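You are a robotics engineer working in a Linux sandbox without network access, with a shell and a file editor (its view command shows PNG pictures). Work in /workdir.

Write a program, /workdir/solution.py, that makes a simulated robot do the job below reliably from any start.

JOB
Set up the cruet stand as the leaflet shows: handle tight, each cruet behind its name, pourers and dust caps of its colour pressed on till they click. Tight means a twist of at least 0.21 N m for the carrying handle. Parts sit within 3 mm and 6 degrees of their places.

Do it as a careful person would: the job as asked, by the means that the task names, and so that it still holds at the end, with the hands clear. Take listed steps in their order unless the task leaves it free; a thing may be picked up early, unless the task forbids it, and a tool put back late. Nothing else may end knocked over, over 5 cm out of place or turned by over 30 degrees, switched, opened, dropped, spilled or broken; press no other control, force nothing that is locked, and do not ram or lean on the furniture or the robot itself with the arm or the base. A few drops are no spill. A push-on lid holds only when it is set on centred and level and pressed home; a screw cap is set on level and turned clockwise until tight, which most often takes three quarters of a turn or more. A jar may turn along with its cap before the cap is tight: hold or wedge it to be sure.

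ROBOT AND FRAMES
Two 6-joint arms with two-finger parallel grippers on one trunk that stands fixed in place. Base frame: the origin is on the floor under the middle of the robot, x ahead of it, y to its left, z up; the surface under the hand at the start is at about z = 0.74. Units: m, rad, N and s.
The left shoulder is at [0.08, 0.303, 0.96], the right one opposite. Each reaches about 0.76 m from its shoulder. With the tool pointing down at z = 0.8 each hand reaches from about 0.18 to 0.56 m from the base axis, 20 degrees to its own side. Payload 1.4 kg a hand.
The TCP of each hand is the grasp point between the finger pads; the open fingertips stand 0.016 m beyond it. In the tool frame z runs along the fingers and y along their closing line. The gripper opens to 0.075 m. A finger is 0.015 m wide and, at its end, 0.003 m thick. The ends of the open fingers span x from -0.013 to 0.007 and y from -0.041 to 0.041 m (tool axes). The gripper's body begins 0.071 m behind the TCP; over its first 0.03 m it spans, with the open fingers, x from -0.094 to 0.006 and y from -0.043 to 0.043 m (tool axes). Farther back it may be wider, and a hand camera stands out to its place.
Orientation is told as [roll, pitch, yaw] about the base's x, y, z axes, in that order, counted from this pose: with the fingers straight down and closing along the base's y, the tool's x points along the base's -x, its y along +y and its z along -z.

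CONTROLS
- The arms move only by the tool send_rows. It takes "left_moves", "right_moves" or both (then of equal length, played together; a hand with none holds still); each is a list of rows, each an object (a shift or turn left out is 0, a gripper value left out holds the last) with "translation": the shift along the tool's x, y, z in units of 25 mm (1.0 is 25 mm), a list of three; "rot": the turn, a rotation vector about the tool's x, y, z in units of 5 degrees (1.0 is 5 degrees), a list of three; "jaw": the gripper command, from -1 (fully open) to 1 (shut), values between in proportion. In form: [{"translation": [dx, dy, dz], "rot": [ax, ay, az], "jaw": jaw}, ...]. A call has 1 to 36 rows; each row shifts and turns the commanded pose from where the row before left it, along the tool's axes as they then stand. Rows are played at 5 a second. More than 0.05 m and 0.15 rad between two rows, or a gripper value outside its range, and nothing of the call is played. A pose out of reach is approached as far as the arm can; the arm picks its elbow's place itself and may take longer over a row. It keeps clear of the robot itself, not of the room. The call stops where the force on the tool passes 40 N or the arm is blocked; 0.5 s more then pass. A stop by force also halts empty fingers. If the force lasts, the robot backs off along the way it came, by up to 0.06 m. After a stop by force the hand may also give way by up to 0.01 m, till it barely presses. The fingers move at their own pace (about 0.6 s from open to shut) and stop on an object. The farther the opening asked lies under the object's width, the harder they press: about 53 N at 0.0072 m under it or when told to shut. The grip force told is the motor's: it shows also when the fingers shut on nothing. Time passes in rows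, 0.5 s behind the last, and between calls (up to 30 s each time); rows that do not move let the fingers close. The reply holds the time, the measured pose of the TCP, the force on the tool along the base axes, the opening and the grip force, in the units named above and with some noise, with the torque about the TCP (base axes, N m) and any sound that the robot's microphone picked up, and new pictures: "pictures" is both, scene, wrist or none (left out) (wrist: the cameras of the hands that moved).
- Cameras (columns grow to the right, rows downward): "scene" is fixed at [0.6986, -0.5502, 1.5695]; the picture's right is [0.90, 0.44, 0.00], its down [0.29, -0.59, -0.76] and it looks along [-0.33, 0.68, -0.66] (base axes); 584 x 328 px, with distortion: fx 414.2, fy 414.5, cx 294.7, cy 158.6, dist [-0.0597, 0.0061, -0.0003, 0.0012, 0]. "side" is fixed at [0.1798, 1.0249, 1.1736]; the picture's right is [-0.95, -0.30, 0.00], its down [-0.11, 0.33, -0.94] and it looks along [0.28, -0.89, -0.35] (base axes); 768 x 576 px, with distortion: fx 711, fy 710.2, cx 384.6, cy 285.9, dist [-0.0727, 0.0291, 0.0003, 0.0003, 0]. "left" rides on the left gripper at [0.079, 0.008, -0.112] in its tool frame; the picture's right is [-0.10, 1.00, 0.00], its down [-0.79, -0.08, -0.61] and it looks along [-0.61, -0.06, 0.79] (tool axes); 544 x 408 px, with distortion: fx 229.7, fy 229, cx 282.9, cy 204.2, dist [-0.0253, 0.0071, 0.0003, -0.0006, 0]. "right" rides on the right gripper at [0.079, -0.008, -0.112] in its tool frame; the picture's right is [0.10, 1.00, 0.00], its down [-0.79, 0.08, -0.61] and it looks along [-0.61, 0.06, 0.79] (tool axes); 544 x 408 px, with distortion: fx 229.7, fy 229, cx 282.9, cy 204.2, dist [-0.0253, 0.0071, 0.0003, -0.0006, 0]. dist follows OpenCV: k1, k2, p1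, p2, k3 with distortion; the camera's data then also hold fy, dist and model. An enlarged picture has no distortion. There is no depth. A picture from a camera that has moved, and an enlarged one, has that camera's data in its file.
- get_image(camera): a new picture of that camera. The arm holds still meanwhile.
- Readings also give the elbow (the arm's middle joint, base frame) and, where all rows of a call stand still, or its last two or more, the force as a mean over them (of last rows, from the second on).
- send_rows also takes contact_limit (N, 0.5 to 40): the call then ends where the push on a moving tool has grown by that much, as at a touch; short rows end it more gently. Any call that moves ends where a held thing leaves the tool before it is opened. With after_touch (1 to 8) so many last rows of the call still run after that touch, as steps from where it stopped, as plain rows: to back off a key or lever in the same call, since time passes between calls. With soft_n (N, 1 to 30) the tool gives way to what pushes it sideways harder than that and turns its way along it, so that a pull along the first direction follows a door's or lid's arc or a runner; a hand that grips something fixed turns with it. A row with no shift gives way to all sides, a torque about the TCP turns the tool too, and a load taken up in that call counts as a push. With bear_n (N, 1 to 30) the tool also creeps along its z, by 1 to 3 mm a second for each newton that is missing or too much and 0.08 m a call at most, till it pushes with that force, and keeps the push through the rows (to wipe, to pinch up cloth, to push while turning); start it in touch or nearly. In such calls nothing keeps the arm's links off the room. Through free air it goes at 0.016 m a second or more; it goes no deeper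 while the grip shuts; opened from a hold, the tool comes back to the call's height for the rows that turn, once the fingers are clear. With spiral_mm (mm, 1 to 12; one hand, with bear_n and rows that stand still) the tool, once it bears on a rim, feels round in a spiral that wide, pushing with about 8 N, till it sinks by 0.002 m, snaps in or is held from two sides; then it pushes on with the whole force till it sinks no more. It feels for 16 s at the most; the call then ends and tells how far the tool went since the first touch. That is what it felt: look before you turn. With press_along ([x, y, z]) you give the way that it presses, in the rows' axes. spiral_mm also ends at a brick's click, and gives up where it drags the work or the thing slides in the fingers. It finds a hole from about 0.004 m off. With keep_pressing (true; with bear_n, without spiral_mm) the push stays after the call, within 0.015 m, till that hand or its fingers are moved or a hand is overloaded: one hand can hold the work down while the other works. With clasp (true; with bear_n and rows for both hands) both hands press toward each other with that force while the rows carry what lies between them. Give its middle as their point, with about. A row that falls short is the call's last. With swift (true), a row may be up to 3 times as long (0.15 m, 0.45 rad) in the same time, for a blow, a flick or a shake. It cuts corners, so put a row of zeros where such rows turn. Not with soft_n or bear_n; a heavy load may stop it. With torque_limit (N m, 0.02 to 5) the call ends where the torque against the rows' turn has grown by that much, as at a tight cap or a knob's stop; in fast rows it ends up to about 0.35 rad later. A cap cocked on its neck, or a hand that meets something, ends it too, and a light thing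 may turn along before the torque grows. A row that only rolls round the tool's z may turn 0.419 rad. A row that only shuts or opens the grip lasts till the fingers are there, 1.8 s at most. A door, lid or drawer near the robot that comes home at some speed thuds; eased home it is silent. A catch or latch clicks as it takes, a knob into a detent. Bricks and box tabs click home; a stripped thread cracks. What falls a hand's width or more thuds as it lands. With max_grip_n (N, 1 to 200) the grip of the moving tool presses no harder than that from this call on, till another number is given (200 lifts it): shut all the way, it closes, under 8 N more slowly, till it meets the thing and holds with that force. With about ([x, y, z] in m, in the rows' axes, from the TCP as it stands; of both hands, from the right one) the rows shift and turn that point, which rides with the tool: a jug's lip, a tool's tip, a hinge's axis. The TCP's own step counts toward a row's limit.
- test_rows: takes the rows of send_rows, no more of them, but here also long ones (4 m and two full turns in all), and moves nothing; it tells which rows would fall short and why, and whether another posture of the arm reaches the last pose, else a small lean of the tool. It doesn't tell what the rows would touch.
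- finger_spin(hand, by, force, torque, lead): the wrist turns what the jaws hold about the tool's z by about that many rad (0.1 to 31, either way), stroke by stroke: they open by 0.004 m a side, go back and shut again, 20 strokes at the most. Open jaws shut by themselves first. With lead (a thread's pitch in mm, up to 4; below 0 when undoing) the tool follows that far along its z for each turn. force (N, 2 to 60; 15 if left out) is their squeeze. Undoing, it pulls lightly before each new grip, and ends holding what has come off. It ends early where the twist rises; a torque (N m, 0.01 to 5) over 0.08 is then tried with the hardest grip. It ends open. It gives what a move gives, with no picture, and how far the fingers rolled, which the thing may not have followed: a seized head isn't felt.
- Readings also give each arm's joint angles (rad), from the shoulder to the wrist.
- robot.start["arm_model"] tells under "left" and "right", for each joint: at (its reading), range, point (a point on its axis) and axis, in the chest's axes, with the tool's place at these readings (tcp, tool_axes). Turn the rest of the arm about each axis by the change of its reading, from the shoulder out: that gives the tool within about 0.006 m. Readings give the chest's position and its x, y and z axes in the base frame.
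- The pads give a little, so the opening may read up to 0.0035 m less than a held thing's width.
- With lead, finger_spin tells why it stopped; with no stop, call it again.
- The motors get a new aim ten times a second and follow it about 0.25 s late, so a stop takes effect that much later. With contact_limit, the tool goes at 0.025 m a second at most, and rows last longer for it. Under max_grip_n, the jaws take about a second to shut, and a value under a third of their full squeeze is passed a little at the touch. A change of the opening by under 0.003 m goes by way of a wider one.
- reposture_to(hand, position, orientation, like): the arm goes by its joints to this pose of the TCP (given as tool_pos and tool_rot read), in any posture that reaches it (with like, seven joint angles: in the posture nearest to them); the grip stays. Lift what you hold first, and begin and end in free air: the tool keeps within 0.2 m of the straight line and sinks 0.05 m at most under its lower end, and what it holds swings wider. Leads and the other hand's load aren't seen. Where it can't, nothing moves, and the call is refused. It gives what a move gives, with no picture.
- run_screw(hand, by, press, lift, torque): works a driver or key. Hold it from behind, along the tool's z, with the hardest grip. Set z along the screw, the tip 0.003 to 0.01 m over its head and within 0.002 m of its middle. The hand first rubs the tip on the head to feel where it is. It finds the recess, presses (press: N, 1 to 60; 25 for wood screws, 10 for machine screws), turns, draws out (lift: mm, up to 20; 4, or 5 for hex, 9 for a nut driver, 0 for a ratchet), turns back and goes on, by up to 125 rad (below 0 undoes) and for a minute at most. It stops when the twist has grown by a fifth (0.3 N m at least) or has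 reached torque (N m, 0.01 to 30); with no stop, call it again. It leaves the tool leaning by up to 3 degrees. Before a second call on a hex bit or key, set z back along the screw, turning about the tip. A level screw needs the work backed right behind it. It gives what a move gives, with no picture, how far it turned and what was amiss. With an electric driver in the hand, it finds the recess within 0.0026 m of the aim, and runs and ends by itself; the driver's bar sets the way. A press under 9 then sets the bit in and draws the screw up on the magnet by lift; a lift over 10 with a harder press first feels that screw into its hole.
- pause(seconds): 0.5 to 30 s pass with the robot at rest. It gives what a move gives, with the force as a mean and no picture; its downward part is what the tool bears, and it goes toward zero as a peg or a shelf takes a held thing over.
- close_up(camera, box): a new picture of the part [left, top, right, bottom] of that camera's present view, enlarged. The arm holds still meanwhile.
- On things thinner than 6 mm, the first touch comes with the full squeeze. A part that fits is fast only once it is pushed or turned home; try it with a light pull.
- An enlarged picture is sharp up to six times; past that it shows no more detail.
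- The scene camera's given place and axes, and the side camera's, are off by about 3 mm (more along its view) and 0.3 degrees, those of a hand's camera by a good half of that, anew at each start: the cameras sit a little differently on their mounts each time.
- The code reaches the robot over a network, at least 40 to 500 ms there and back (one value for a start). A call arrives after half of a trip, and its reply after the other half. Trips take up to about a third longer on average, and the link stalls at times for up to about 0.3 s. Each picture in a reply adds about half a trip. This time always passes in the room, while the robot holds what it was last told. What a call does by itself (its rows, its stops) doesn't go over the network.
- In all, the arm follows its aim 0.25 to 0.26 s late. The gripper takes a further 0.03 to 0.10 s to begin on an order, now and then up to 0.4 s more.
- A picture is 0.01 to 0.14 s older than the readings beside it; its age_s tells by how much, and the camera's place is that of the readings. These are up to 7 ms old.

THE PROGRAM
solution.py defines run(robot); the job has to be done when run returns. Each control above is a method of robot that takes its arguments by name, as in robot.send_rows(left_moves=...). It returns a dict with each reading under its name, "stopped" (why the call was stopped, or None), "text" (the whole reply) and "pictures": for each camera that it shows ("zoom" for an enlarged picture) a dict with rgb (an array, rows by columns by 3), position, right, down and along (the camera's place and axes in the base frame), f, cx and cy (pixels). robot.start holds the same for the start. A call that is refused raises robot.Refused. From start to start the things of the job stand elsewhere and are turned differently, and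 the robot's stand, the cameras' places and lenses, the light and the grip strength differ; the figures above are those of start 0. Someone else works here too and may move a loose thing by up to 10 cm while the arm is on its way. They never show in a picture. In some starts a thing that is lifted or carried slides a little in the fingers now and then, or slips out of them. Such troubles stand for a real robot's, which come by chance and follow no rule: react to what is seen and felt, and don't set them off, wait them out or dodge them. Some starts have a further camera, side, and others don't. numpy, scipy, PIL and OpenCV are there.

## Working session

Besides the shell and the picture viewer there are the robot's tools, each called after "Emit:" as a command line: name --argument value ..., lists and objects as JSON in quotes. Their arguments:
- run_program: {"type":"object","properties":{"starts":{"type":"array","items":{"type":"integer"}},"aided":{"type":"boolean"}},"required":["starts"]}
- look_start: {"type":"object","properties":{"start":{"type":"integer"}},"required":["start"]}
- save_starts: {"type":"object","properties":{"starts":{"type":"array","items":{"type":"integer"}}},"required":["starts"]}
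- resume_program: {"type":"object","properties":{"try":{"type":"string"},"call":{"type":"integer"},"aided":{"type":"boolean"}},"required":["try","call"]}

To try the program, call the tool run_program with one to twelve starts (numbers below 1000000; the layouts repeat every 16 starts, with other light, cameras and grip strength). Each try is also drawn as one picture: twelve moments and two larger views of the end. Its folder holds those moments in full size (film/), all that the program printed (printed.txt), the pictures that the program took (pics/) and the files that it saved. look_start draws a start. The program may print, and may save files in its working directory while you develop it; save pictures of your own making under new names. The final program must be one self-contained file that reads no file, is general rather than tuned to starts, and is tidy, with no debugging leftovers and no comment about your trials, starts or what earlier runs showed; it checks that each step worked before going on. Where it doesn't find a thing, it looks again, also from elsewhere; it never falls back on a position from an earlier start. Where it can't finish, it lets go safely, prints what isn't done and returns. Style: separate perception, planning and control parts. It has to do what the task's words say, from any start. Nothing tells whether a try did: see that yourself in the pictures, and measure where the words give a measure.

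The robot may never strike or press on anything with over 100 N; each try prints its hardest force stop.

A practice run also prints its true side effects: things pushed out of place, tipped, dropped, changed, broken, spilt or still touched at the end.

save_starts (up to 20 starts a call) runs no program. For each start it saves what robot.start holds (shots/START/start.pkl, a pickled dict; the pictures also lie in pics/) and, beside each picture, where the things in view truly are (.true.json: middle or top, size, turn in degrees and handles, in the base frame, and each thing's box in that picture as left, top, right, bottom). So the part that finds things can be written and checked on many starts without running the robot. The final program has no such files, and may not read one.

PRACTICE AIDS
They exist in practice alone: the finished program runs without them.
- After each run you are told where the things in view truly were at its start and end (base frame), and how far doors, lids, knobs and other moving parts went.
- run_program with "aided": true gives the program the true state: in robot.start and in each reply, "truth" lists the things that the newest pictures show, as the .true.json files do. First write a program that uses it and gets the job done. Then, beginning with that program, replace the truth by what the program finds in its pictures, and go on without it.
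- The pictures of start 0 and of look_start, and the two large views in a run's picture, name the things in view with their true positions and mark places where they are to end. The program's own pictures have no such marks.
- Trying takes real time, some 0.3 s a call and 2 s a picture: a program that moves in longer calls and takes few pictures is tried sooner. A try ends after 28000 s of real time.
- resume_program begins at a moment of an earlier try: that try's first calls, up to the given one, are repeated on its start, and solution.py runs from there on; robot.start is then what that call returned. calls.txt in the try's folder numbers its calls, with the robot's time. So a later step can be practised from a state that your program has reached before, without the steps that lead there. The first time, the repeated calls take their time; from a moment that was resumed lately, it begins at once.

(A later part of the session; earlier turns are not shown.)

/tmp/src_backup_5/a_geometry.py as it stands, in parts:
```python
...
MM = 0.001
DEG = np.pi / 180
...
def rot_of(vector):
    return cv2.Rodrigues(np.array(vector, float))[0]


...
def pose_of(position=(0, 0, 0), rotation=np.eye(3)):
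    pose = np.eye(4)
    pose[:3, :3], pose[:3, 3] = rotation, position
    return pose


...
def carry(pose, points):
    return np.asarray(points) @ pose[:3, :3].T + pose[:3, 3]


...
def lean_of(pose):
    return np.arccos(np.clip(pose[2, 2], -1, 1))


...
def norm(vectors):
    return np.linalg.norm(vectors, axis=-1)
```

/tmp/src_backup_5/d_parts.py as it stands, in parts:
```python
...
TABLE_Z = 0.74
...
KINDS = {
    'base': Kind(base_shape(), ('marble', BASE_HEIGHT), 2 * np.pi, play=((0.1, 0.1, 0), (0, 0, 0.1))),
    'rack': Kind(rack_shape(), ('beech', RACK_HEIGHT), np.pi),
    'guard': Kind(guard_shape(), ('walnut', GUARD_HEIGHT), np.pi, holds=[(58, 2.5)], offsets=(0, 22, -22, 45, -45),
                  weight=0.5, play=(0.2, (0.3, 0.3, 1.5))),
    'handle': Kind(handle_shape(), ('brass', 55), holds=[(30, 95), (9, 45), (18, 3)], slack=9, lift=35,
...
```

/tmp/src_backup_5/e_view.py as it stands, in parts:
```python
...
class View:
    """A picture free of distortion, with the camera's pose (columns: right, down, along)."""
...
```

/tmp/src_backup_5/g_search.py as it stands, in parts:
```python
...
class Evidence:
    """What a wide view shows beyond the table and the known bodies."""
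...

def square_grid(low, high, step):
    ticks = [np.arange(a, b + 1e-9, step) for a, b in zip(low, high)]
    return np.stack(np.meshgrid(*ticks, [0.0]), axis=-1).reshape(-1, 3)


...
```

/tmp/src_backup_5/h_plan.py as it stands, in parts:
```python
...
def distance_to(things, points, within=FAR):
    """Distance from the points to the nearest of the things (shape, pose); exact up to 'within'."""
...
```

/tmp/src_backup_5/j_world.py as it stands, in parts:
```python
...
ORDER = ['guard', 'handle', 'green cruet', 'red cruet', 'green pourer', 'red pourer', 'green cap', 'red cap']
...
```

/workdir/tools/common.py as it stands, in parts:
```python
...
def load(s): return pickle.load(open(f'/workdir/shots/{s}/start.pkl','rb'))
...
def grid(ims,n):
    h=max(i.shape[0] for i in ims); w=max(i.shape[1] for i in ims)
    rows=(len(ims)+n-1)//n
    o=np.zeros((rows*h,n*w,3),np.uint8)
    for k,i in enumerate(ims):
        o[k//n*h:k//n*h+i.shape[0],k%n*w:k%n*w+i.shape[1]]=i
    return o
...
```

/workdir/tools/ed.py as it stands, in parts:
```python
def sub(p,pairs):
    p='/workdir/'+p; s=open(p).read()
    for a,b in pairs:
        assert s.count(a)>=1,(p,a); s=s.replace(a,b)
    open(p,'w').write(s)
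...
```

```bash
cd /workdir/tools && cat > /tmp/x.py <<'E'
from ed import *
sub('src/g_search.py',[('''def square_grid(low, high, step):
    ticks = [np.arange(a, b + 1e-9, step) for a, b in zip(low, high)]
    return np.stack(np.meshgrid(*ticks, [0.0]), axis=-1).reshape(-1, 3)
''','''def grid(low, high, step):
    """Points that fill a box; given only x and y, they lie at height 0."""
    ticks = [np.arange(a, b + 1e-9, step) for a, b in zip(low, high)] + [[0.0]]
    return np.stack(np.meshgrid(*ticks[:3]), axis=-1).reshape(-1, 3)
'''),('square_grid','grid')])
sub('src/j_world.py',[('square_grid','grid')])
open('/workdir/src/g_search.py','a').write('''

def traces(evidences, kind, supports):
    """Places at which a thing may lean on one of the supports, since several views show its key surface there."""
    step, reach = max(0.12 * kind.shape.radius, 4 * MM), kind.shape.radius
    corners = np.vstack([carry(pose, shape.skin) for shape, pose in supports])
    places = grid((*corners.min(axis=0)[:2] - reach, TABLE_Z + 0.005), (*corners.max(axis=0)[:2] + reach, TABLE_Z + 0.12), step)
    places = places[distance_to(supports, places, reach) < reach]
    promises = np.array([evidence.promise(kind.key, places, 2 * step) for evidence in evidences])
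    promise = promises.sum(axis=0) - promises.max(axis=0)
    for _ in range(2):
        place = places[promise.argmax()]
        if promise.max() > 0.0:
            yield place, promise.max()
        promise[norm(places - place) < reach] = 0


def search_askew(evidences, kind, around):
    """The best scores, each with its pose, for a thing near a place that may lean any way."""
    def trials(rotations, places):
        centre = places.mean(axis=0)
        for rotation in rotations:
            pose = pose_of(centre - rotation @ kind.mark, rotation)
            scores = sum(evidence.scores([(kind.shape, pose)], places - centre) for evidence in evidences)
            sunk = TABLE_Z - carry(pose, kind.shape.skin)[:, 2].min() - (places - centre)[:, 2]
            scores -= np.maximum(sunk / step - 1, 0)
            yield scores.max(), places[scores.argmax()], rotation

    step, score_of = max(0.1 * kind.shape.radius, 2 * MM), lambda found: found[0]
    places = around + step * grid((-6,) * 3, (6,) * 3, 1)
    places = places[np.argsort(sum(evidence.promise(kind.key, places, 2 * step) for evidence in evidences))[-300:]]
    results = []
    for score, place, rotation in sorted(trials(Rotation.random(250, 0).as_matrix(), places), key=score_of)[-5:]:
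        for share in (1, 0.8, 0.6, 0.45, 0.3, 0.2):
            turns = [rot_of(share * 12 * DEG * axis) @ rotation for axis in (np.zeros(3), *np.eye(3), *-np.eye(3))]
            score, place, rotation = max(trials(turns, place + share * step * grid((-2,) * 3, (2,) * 3, 1) / 2), key=score_of)
        results.append((score, pose_of(place - rotation @ kind.mark, rotation)))
    return sorted(results, key=score_of, reverse=True)
''')
E
PYTHONPATH=. python /tmp/x.py
cat > tr.py <<'E'
from lib import *
def mk(d):
    v=View.__new__(View); v.f,v.centre,v.size,v.cast,v.pose=d['f'],d['centre'],d['size'],d['cast'],d['pose']; v.rgb=d['rgb'].astype(np.float32); v.blind=d['blind'].astype(np.float32); v.blurred={}; v.maps={}; v.name=d['eye']; return v
def cases():
    for f in sorted(glob.glob('/tmp/cases/*.pkl')):
        for c in pickle.load(open(f,'rb')): yield c
if __name__=='__main__':
  for c in cases():
    n=c['name']
    if n not in ORDER or c['truth'] is None: continue
    k=KINDS[n]; t=c['truth']; known=[(KINDS[m].shape,p) for m,p in c['known'].items() if m!=n]
    ev=[Evidence(mk(d),known) for d in c['views']]
    sup=[(KINDS[m].shape,p) for m,p in c['known'].items() if m!=n and 'leaflet' not in m]
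    t0=time.time(); tr=list(traces(ev,k,sup))
    gap=distance_to(sup,np.array([t['centre']]),0.2)[0]/k.shape.radius
    print(c['run'][-2:],c['call'],n,'tilt',t['tilt'],f'gap {gap:.1f}','found' if c['found'] is not None else 'LOST',[(round(norm(p-t['centre'])*1000),round(float(s),2)) for p,s in tr],f'{time.time()-t0:.1f}s')
E
python tr.py 2>&1 | cut -c1-120
```

```text
48 97 handle tilt 86 gap 1.5 found [(47, 0.35), (254, 0.12)] 0.2s
48 130 handle tilt 86 gap 2.3 found [(261, 0.14), (277, 0.04)] 0.1s
48 287 green cruet tilt 0 gap 1.2 found [(17, 0.63), (135, 0.23)] 0.2s
48 365 red cruet tilt 0 gap 1.2 found [(15, 1.0), (395, 0.31)] 0.2s
48 487 red pourer tilt 90 gap 1.6 found [(26, 0.24), (141, 0.04)] 0.2s
48 560 green cap tilt 0 gap 7.6 found [(113, 0.0), (152, 0.0)] 0.2s
49 92 handle tilt 86 gap 1.7 found [(215, 0.03), (210, 0.02)] 0.1s
49 125 handle tilt 86 gap 1.0 found [(30, 0.18), (42, 0.04)] 0.1s
49 158 handle tilt 86 gap 0.9 LOST [(61, 0.08), (325, 0.07)] 0.1s
49 165 handle tilt 86 gap 0.9 found [(46, 0.36), (26, 0.23)] 0.1s
49 304 green cruet tilt 90 gap 0.9 found [(40, 0.5), (51, 0.3)] 0.2s
49 336 green cruet tilt 90 gap 1.4 found [(53, 0.68), (233, 0.23)] 0.2s
49 356 green cruet tilt 90 gap 0.9 found [(23, 0.72), (50, 0.46)] 0.2s
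49 389 green cruet tilt 90 gap 2.8 LOST [(820, 0.25), (772, 0.1)] 0.2s
49 395 green cruet tilt 90 gap 2.8 LOST [(820, 0.27), (770, 0.2)] 0.2s
49 401 green cruet tilt 90 gap 2.8 LOST [(820, 0.37), (772, 0.17)] 0.2s
49 407 green cruet tilt 90 gap 2.8 LOST [(829, 0.32), (813, 0.14)] 0.2s
49 413 green cruet tilt 90 gap 2.8 LOST [(820, 0.25), (770, 0.19)] 0.2s
50 317 red cruet tilt 90 gap 1.0 found [(17, 0.76), (61, 0.29)] 0.2s
50 437 green pourer tilt 90 gap 3.1 found [(364, 0.02), (252, 0.0)] 0.2s
50 545 green cap tilt 0 gap 2.3 found [(29, 0.02), (158, 0.01)] 0.1s
51 51 guard tilt 0 gap 1.1 found [(14, 0.95), (433, 0.32)] 0.1s
51 120 handle tilt 103 gap 0.1 LOST [(22, 0.2), (56, 0.12)] 0.1s
51 132 handle tilt 103 gap 0.1 LOST [(45, 0.29), (29, 0.1)] 0.1s
51 144 handle tilt 103 gap 0.1 LOST [(38, 0.28), (122, 0.11)] 0.1s
51 156 handle tilt 103 gap 0.1 LOST [(38, 0.21), (29, 0.16)] 0.1s
51 168 handle tilt 103 gap 0.1 LOST [(48, 0.37), (22, 0.12)] 0.1s
51 254 red cruet tilt 0 gap 1.9 found [(396, 0.28), (509, 0.15)] 0.2s
51 376 red pourer tilt 90 gap 1.9 found [(139, 0.04), (45, 0.03)] 0.2s
51 408 red pourer tilt 90 gap 1.9 found [(134, 0.15), (108, 0.08)] 0.2s
51 451 red pourer tilt 0 gap 0.4 found [(283, 0.09), (139, 0.06)] 0.2s
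51 507 green cap tilt 0 gap 0.9 found [(4, 0.92), (12, 0.44)] 0.1s
51 601 red cap tilt 0 gap 6.3 found [(219, 0.13), (223, 0.09)] 0.1s
52 221 green cruet tilt 63 gap 1.6 found [(69, 0.38), (82, 0.13)] 0.2s
52 255 green cruet tilt 90 gap 1.3 found [(49, 0.54), (58, 0.48)] 0.2s
52 282 green cruet tilt 90 gap 1.1 found [(17, 1.08), (88, 0.23)] 0.2s
52 357 red cruet tilt 0 gap 1.5 found [(529, 0.08), (448, 0.07)] 0.2s
52 389 red cruet tilt 0 gap 1.6 found [(606, 0.19), (533, 0.14)] 0.2s
52 391 red pourer tilt 25 gap 0.6 LOST [(15, 0.69), (32, 0.23)] 0.3s
52 402 red pourer tilt 25 gap 0.6 LOST [(11, 0.7), (40, 0.21)] 0.2s
52 411 red pourer tilt 25 gap 0.6 LOST [(15, 0.46), (50, 0.04)] 0.2s
52 422 red pourer tilt 25 gap 0.6 LOST [(11, 0.44), (46, 0.06)] 0.3s
52 433 red pourer tilt 25 gap 0.6 LOST [(13, 0.8), (33, 0.25)] 0.2s
52 532 red pourer tilt 0 gap 0.4 found [(9, 0.58), (39, 0.11)] 0.2s
52 566 red pourer tilt 90 gap 1.9 found [(263, 0.02), (35, 0.02)] 0.2s
52 642 green cap tilt 90 gap 6.2 found [(163, 0.01), (248, 0.0)] 0.2s
52 784 green cap tilt 90 gap 5.3 found [(200, 0.0), (187, 0.0)] 0.2s
52 927 green cap tilt 90 gap 5.4 found [(199, 0.0), (157, 0.0)] 0.2s
53 57 guard tilt 0 gap 1.5 found [(58, 0.34), (43, 0.18)] 0.1s
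53 71 guard tilt 0 gap 1.6 found [(59, 0.16), (145, 0.15)] 0.1s
53 73 green cruet tilt 0 gap 1.8 found [(585, 0.16), (71, 0.14)] 0.2s
53 75 red cruet tilt 0 gap 1.4 found [(33, 0.46), (566, 0.12)] 0.2s
53 148 handle tilt 0 gap 0.6 found [(34, 0.31), (281, 0.17)] 0.1s
53 306 green cruet tilt 90 gap 1.1 found [(33, 0.42), (320, 0.05)] 0.2s
53 389 red cruet tilt 90 gap 2.2 found [(313, 0.21), (408, 0.2)] 0.2s
53 421 red cruet tilt 90 gap 1.9 found [(77, 0.34), (296, 0.11)] 0.2s
53 614 red cap tilt 0 gap 4.9 found [(151, 0.01), (136, 0.01)] 0.1s
54 54 guard tilt 46 gap 0.3 LOST [(9, 0.8), (80, 0.15)] 0.1s
54 60 guard tilt 46 gap 0.3 LOST [(9, 0.88), (85, 0.24)] 0.1s
54 66 guard tilt 46 gap 0.3 LOST [(18, 0.74), (73, 0.26)] 0.1s
54 73 guard tilt 46 gap 0.3 LOST [(16, 0.57), (235, 0.38)] 0.1s
54 79 guard tilt 46 gap 0.3 LOST [(9, 0.85), (235, 0.33)] 0.1s
55 252 green cruet tilt 0 gap 1.1 found [(14, 0.82), (152, 0.18)] 0.2s
55 384 green pourer tilt 68 gap 2.8 found [(237, 0.02), (185, 0.0)] 0.1s
55 386 green cap tilt 90 gap 4.3 found [(316, 0.0), (226, 0.0)] 0.1s
55 456 red pourer tilt 79 gap 1.3 found [(19, 0.4), (125, 0.04)] 0.2s
55 492 red pourer tilt 90 gap 2.1 found [(66, 0.08), (191, 0.02)] 0.2s
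55 563 green cap tilt 90 gap 4.9 found [(178, 0.01), (113, 0.0)] 0.1s
56 95 handle tilt 0 gap 0.6 found [(40, 0.41), (29, 0.2)] 0.1s
56 279 red cruet tilt 90 gap 0.3 found [(24, 0.85), (52, 0.53)] 0.2s
56 365 green pourer tilt 28 gap 0.6 LOST [(12, 0.71), (40, 0.13)] 0.2s
56 375 green pourer tilt 28 gap 0.6 LOST [(12, 0.98), (40, 0.23)] 0.2s
56 384 green pourer tilt 28 gap 0.6 LOST [(13, 0.94), (41, 0.18)] 0.1s
56 396 green pourer tilt 28 gap 0.6 LOST [(10, 0.66), (198, 0.0)] 0.2s
56 405 green pourer tilt 28 gap 0.6 LOST [(15, 1.05), (43, 0.25)] 0.2s
56 439 red pourer tilt 68 gap 0.7 found [(11, 1.11), (47, 0.25)] 0.1s
56 479 red pourer tilt 90 gap 2.5 found [(206, 0.01), (321, 0.01)] 0.2s
57 235 green cruet tilt 0 gap 1.2 found [(19, 0.7), (62, 0.24)] 0.2s
57 262 green cruet tilt 0 gap 1.2 found [(22, 0.76), (98, 0.24)] 0.2s
57 351 red cruet tilt 0 gap 2.3 found [(421, 0.44), (362, 0.3)] 0.2s
57 428 green pourer tilt 90 gap 1.0 found [(7, 0.36), (230, 0.07)] 0.2s
58 56 guard tilt 0 gap 1.4 found [(33, 0.39), (376, 0.24)] 0.1s
58 130 handle tilt 0 gap 0.5 found [(29, 0.2), (94, 0.16)] 0.1s
58 341 green cruet tilt 0 gap 0.9 found [(4, 0.84), (69, 0.45)] 0.2s
58 430 red cruet tilt 0 gap 2.8 found [(319, 0.56), (338, 0.26)] 0.2s
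58 524 green pourer tilt 27 gap 0.6 found [(9, 1.0), (49, 0.42)] 0.2s
58 542 green pourer tilt 27 gap 0.6 found [(14, 0.99), (49, 0.4)] 0.2s
58 561 green pourer tilt 27 gap 0.6 LOST [(11, 0.94), (30, 0.37)] 0.2s
58 569 green pourer tilt 27 gap 0.6 LOST [(9, 0.9), (30, 0.37)] 0.2s
58 579 green pourer tilt 27 gap 0.6 LOST [(17, 0.5), (31, 0.15)] 0.2s
58 589 green pourer tilt 27 gap 0.6 found [(17, 0.34), (226, 0.06)] 0.2s
58 607 green pourer tilt 27 gap 0.6 LOST [(17, 0.34), (225, 0.02)] 0.2s
58 615 green pourer tilt 27 gap 0.6 LOST [(9, 0.85), (31, 0.34)] 0.2s
58 625 green pourer tilt 27 gap 0.6 LOST [(12, 0.49), (31, 0.15)] 0.2s
58 635 green pourer tilt 27 gap 0.6 found [(17, 0.34), (226, 0.05)] 0.2s
58 653 green pourer tilt 27 gap 0.6 LOST [(17, 0.33), (229, 0.02)] 0.2s
58 662 green pourer tilt 27 gap 0.6 LOST [(5, 0.87), (35, 0.36)] 0.2s
58 672 green pourer tilt 27 gap 0.6 LOST [(12, 0.49), (31, 0.15)] 0.2s
58 682 green pourer tilt 27 gap 0.6 found [(17, 0.34), (226, 0.05)] 0.2s
58 700 green pourer tilt 27 gap 0.6 LOST [(17, 0.33), (229, 0.02)] 0.2s
58 709 green pourer tilt 27 gap 0.6 LOST [(15, 0.86), (25, 0.41)] 0.2s
58 719 green pourer tilt 27 gap 0.6 LOST [(12, 0.49), (31, 0.15)] 0.2s
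58 730 green pourer tilt 27 gap 0.6 found [(17, 0.34), (226, 0.05)] 0.2s
58 749 green pourer tilt 27 gap 0.6 LOST [(17, 0.93), (31, 0.14)] 0.2s
58 760 green pourer tilt 27 gap 0.6 LOST [(15, 0.86), (24, 0.41)] 0.2s
58 770 green pourer tilt 27 gap 0.6 found [(12, 0.5), (31, 0.16)] 0.2s
58 795 green pourer tilt 27 gap 0.6 found [(17, 0.49), (59, 0.15)] 0.2s
58 819 green pourer tilt 27 gap 0.6 LOST [(12, 0.87), (30, 0.41)] 0.3s
58 828 green pourer tilt 27 gap 0.6 LOST [(9, 0.81), (31, 0.34)] 0.2s
58 836 green pourer tilt 27 gap 0.6 LOST [(12, 0.49), (31, 0.15)] 0.2s
58 846 green pourer tilt 27 gap 0.6 found [(17, 0.34), (226, 0.05)] 0.2s
58 864 green pourer tilt 27 gap 0.6 LOST [(17, 0.34), (229, 0.02)] 0.2s
58 872 green pourer tilt 27 gap 0.6 LOST [(9, 0.85), (35, 0.36)] 0.2s
58 881 green pourer tilt 27 gap 0.6 LOST [(12, 0.5), (31, 0.16)] 0.2s
58 891 green pourer tilt 27 gap 0.6 found [(17, 0.34), (226, 0.05)] 0.2s
58 909 green pourer tilt 27 gap 0.6 LOST [(6, 0.34), (229, 0.02)] 0.2s
58 917 green pourer tilt 27 gap 0.6 LOST [(9, 0.84), (35, 0.38)] 0.2s
58 927 green pourer tilt 27 gap 0.6 LOST [(12, 0.49), (31, 0.15)] 0.2s
58 937 green pourer tilt 27 gap 0.6 LOST [(6, 0.34), (226, 0.05)] 0.2s
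58 944 green pourer tilt 27 gap 0.6 LOST [(9, 0.81), (34, 0.36)] 0.2s
58 981 red pourer tilt 90 gap 1.2 found [(11, 0.55), (162, 0.08)] 0.2s
58 1018 red pourer tilt 90 gap 1.2 found [(15, 0.05), (219, 0.04)] 0.2s
58 1095 red cap tilt 90 gap 5.1 found [(178, 0.04), (169, 0.02)] 0.2s
58 1114 red cap tilt 90 gap 4.2 found [(136, 0.0), (145, 0.0)] 0.2s
58 1154 red cap tilt 90 gap 3.9 found [(88, 0.0), (104, 0.0)] 0.4s
58 1220 red cap tilt 0 gap 0.0 found [(384, 0.02), (173, 0.01)] 0.3s
63 56 guard tilt 0 gap 0.6 found [(4, 0.69), (336, 0.18)] 0.1s
63 85 guard tilt 0 gap 0.7 found [(7, 0.69), (322, 0.25)] 0.1s
63 372 green cruet tilt 90 gap 0.5 found [(10, 0.85), (72, 0.32)] 0.2s
63 459 red cruet tilt 0 gap 2.5 found [(181, 0.12), (333, 0.08)] 0.2s
63 492 red cruet tilt 0 gap 2.4 found [(339, 0.21), (437, 0.09)] 0.2s
63 576 green pourer tilt 0 gap 0.8 found [(24, 0.41), (211, 0.12)] 0.2s
63 609 green pourer tilt 0 gap 0.7 found [(26, 0.4), (126, 0.17)] 0.2s
63 611 green cap tilt 0 gap 2.3 found [(142, 0.09), (150, 0.03)] 0.2s
63 623 green cap tilt 0 gap 2.3 found [(133, 0.1), (148, 0.08)] 0.1s
63 640 green pourer tilt 0 gap 0.7 found [(24, 0.45), (31, 0.2)] 0.5s
63 657 green pourer tilt 0 gap 0.7 found [(28, 0.46), (133, 0.12)] 0.2s
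63 699 green pourer tilt 0 gap 0.6 LOST [(54, 0.07), (60, 0.06)] 0.5s
63 707 green pourer tilt 0 gap 0.6 LOST [(655, 0.47), (173, 0.18)] 0.3s
63 717 green pourer tilt 0 gap 0.6 LOST [(173, 0.18), (75, 0.08)] 1.2s
63 725 green pourer tilt 0 gap 0.6 LOST [(654, 0.24), (67, 0.05)] 0.3s
63 734 green pourer tilt 0 gap 0.6 LOST [(662, 0.25), (130, 0.19)] 0.5s
63 767 red pourer tilt 0 gap 0.8 found [(19, 0.85), (50, 0.24)] 0.6s
63 849 red cap tilt 0 gap 6.3 found [(182, 0.01), (194, 0.01)] 0.4s
63 882 red cap tilt 0 gap 6.9 found [(140, 0.01), (128, 0.01)] 0.5s
```

```bash
cd /workdir/tools && cat > tr2.py <<'E'
from tr import *
seen={}
for c in cases():
    n=c['name']; t=c['truth']
    if n not in ORDER or t is None or t['tilt'] in (0,90,86) or t['centre'][2]<.7: continue
    key=(c['run'],n,t['tilt']); seen[key]=seen.get(key,0)+1
    if seen[key]>3: continue
    k=KINDS[n]; known=[(KINDS[m].shape,p) for m,p in c['known'].items() if m!=n]
    ev=[Evidence(mk(d),known) for d in c['views']]
    sup=[(KINDS[m].shape,p) for m,p in c['known'].items() if m!=n and 'leaflet' not in m]
    place,s=next(traces(ev,k,sup))
    if norm(place-t['centre'])>0.08: continue
    t0=time.time(); res=search_askew(ev,k,place)
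    print(c['run'][-2:],c['call'],n,'tilt',t['tilt'],[(round(float(s),2),round(norm(carry(p,k.shape.middle)-t['centre'])*1000),round(lean_of(p)/DEG)) for s,p in res],f'{time.time()-t0:.1f}s')
E
python tr2.py 2>&1 | cut -c1-150
```

```text
51 120 handle tilt 103 [(1.0, 3, 105), (0.97, 3, 104), (0.96, 2, 105), (0.96, 4, 106), (0.96, 4, 105)] 10.9s
51 132 handle tilt 103 [(0.93, 3, 104), (0.9, 4, 103), (0.9, 2, 104), (0.89, 2, 101), (0.86, 3, 99)] 10.4s
51 144 handle tilt 103 [(1.21, 2, 104), (1.2, 2, 103), (1.19, 3, 105), (1.18, 3, 101), (1.16, 2, 105)] 14.1s
52 221 green cruet tilt 63 [(1.19, 36, 114), (1.12, 37, 113), (1.12, 39, 112), (1.12, 38, 112), (1.11, 38, 112)] 12.8s
52 391 red pourer tilt 25 [(0.83, 3, 16), (0.83, 4, 23), (0.83, 4, 10), (0.82, 2, 14), (0.73, 4, 11)] 12.1s
52 402 red pourer tilt 25 [(0.97, 3, 18), (0.96, 3, 21), (0.95, 3, 18), (0.94, 2, 24), (0.68, 18, 162)] 11.5s
52 411 red pourer tilt 25 [(0.71, 3, 20), (0.66, 2, 19), (0.61, 5, 2), (0.58, 7, 23), (0.54, 11, 21)] 11.5s
54 54 guard tilt 46 [(1.5, 2, 58), (1.36, 1, 128), (1.22, 2, 140), (0.43, 32, 41), (0.13, 9, 73)] 12.2s
54 60 guard tilt 46 [(1.72, 2, 43), (1.41, 2, 129), (1.29, 2, 141), (1.0, 3, 74), (0.28, 18, 25)] 12.4s
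54 66 guard tilt 46 [(1.41, 1, 41), (1.22, 1, 130), (1.19, 3, 129), (1.06, 4, 68), (0.57, 4, 82)] 12.3s
55 456 red pourer tilt 79 [(1.05, 6, 89), (1.05, 6, 95), (1.04, 5, 88), (1.04, 6, 90), (1.03, 4, 82)] 11.7s
56 365 green pourer tilt 28 [(1.01, 2, 28), (1.0, 4, 27), (0.99, 3, 29), (0.99, 4, 25), (0.85, 3, 13)] 13.6s
56 375 green pourer tilt 28 [(1.03, 2, 28), (1.02, 3, 27), (1.0, 3, 26), (0.8, 3, 14), (0.79, 5, 8)] 12.0s
56 384 green pourer tilt 28 [(1.1, 5, 19), (1.06, 5, 19), (1.05, 5, 18), (0.99, 3, 26), (0.93, 5, 1)] 10.9s
56 439 red pourer tilt 68 [(1.73, 1, 65), (1.72, 2, 69), (1.72, 2, 67), (1.71, 2, 68), (1.12, 8, 43)] 14.4s
58 524 green pourer tilt 27 [(1.09, 3, 36), (1.08, 4, 36), (1.07, 3, 36), (1.05, 4, 34), (0.95, 7, 53)] 11.8s
58 542 green pourer tilt 27 [(1.07, 2, 33), (1.05, 4, 60), (1.04, 3, 39), (1.02, 5, 71), (1.01, 5, 67)] 12.9s
58 561 green pourer tilt 27 [(1.06, 2, 29), (1.05, 6, 25), (1.05, 3, 23), (1.04, 6, 23), (1.01, 10, 2)] 9.9s
```

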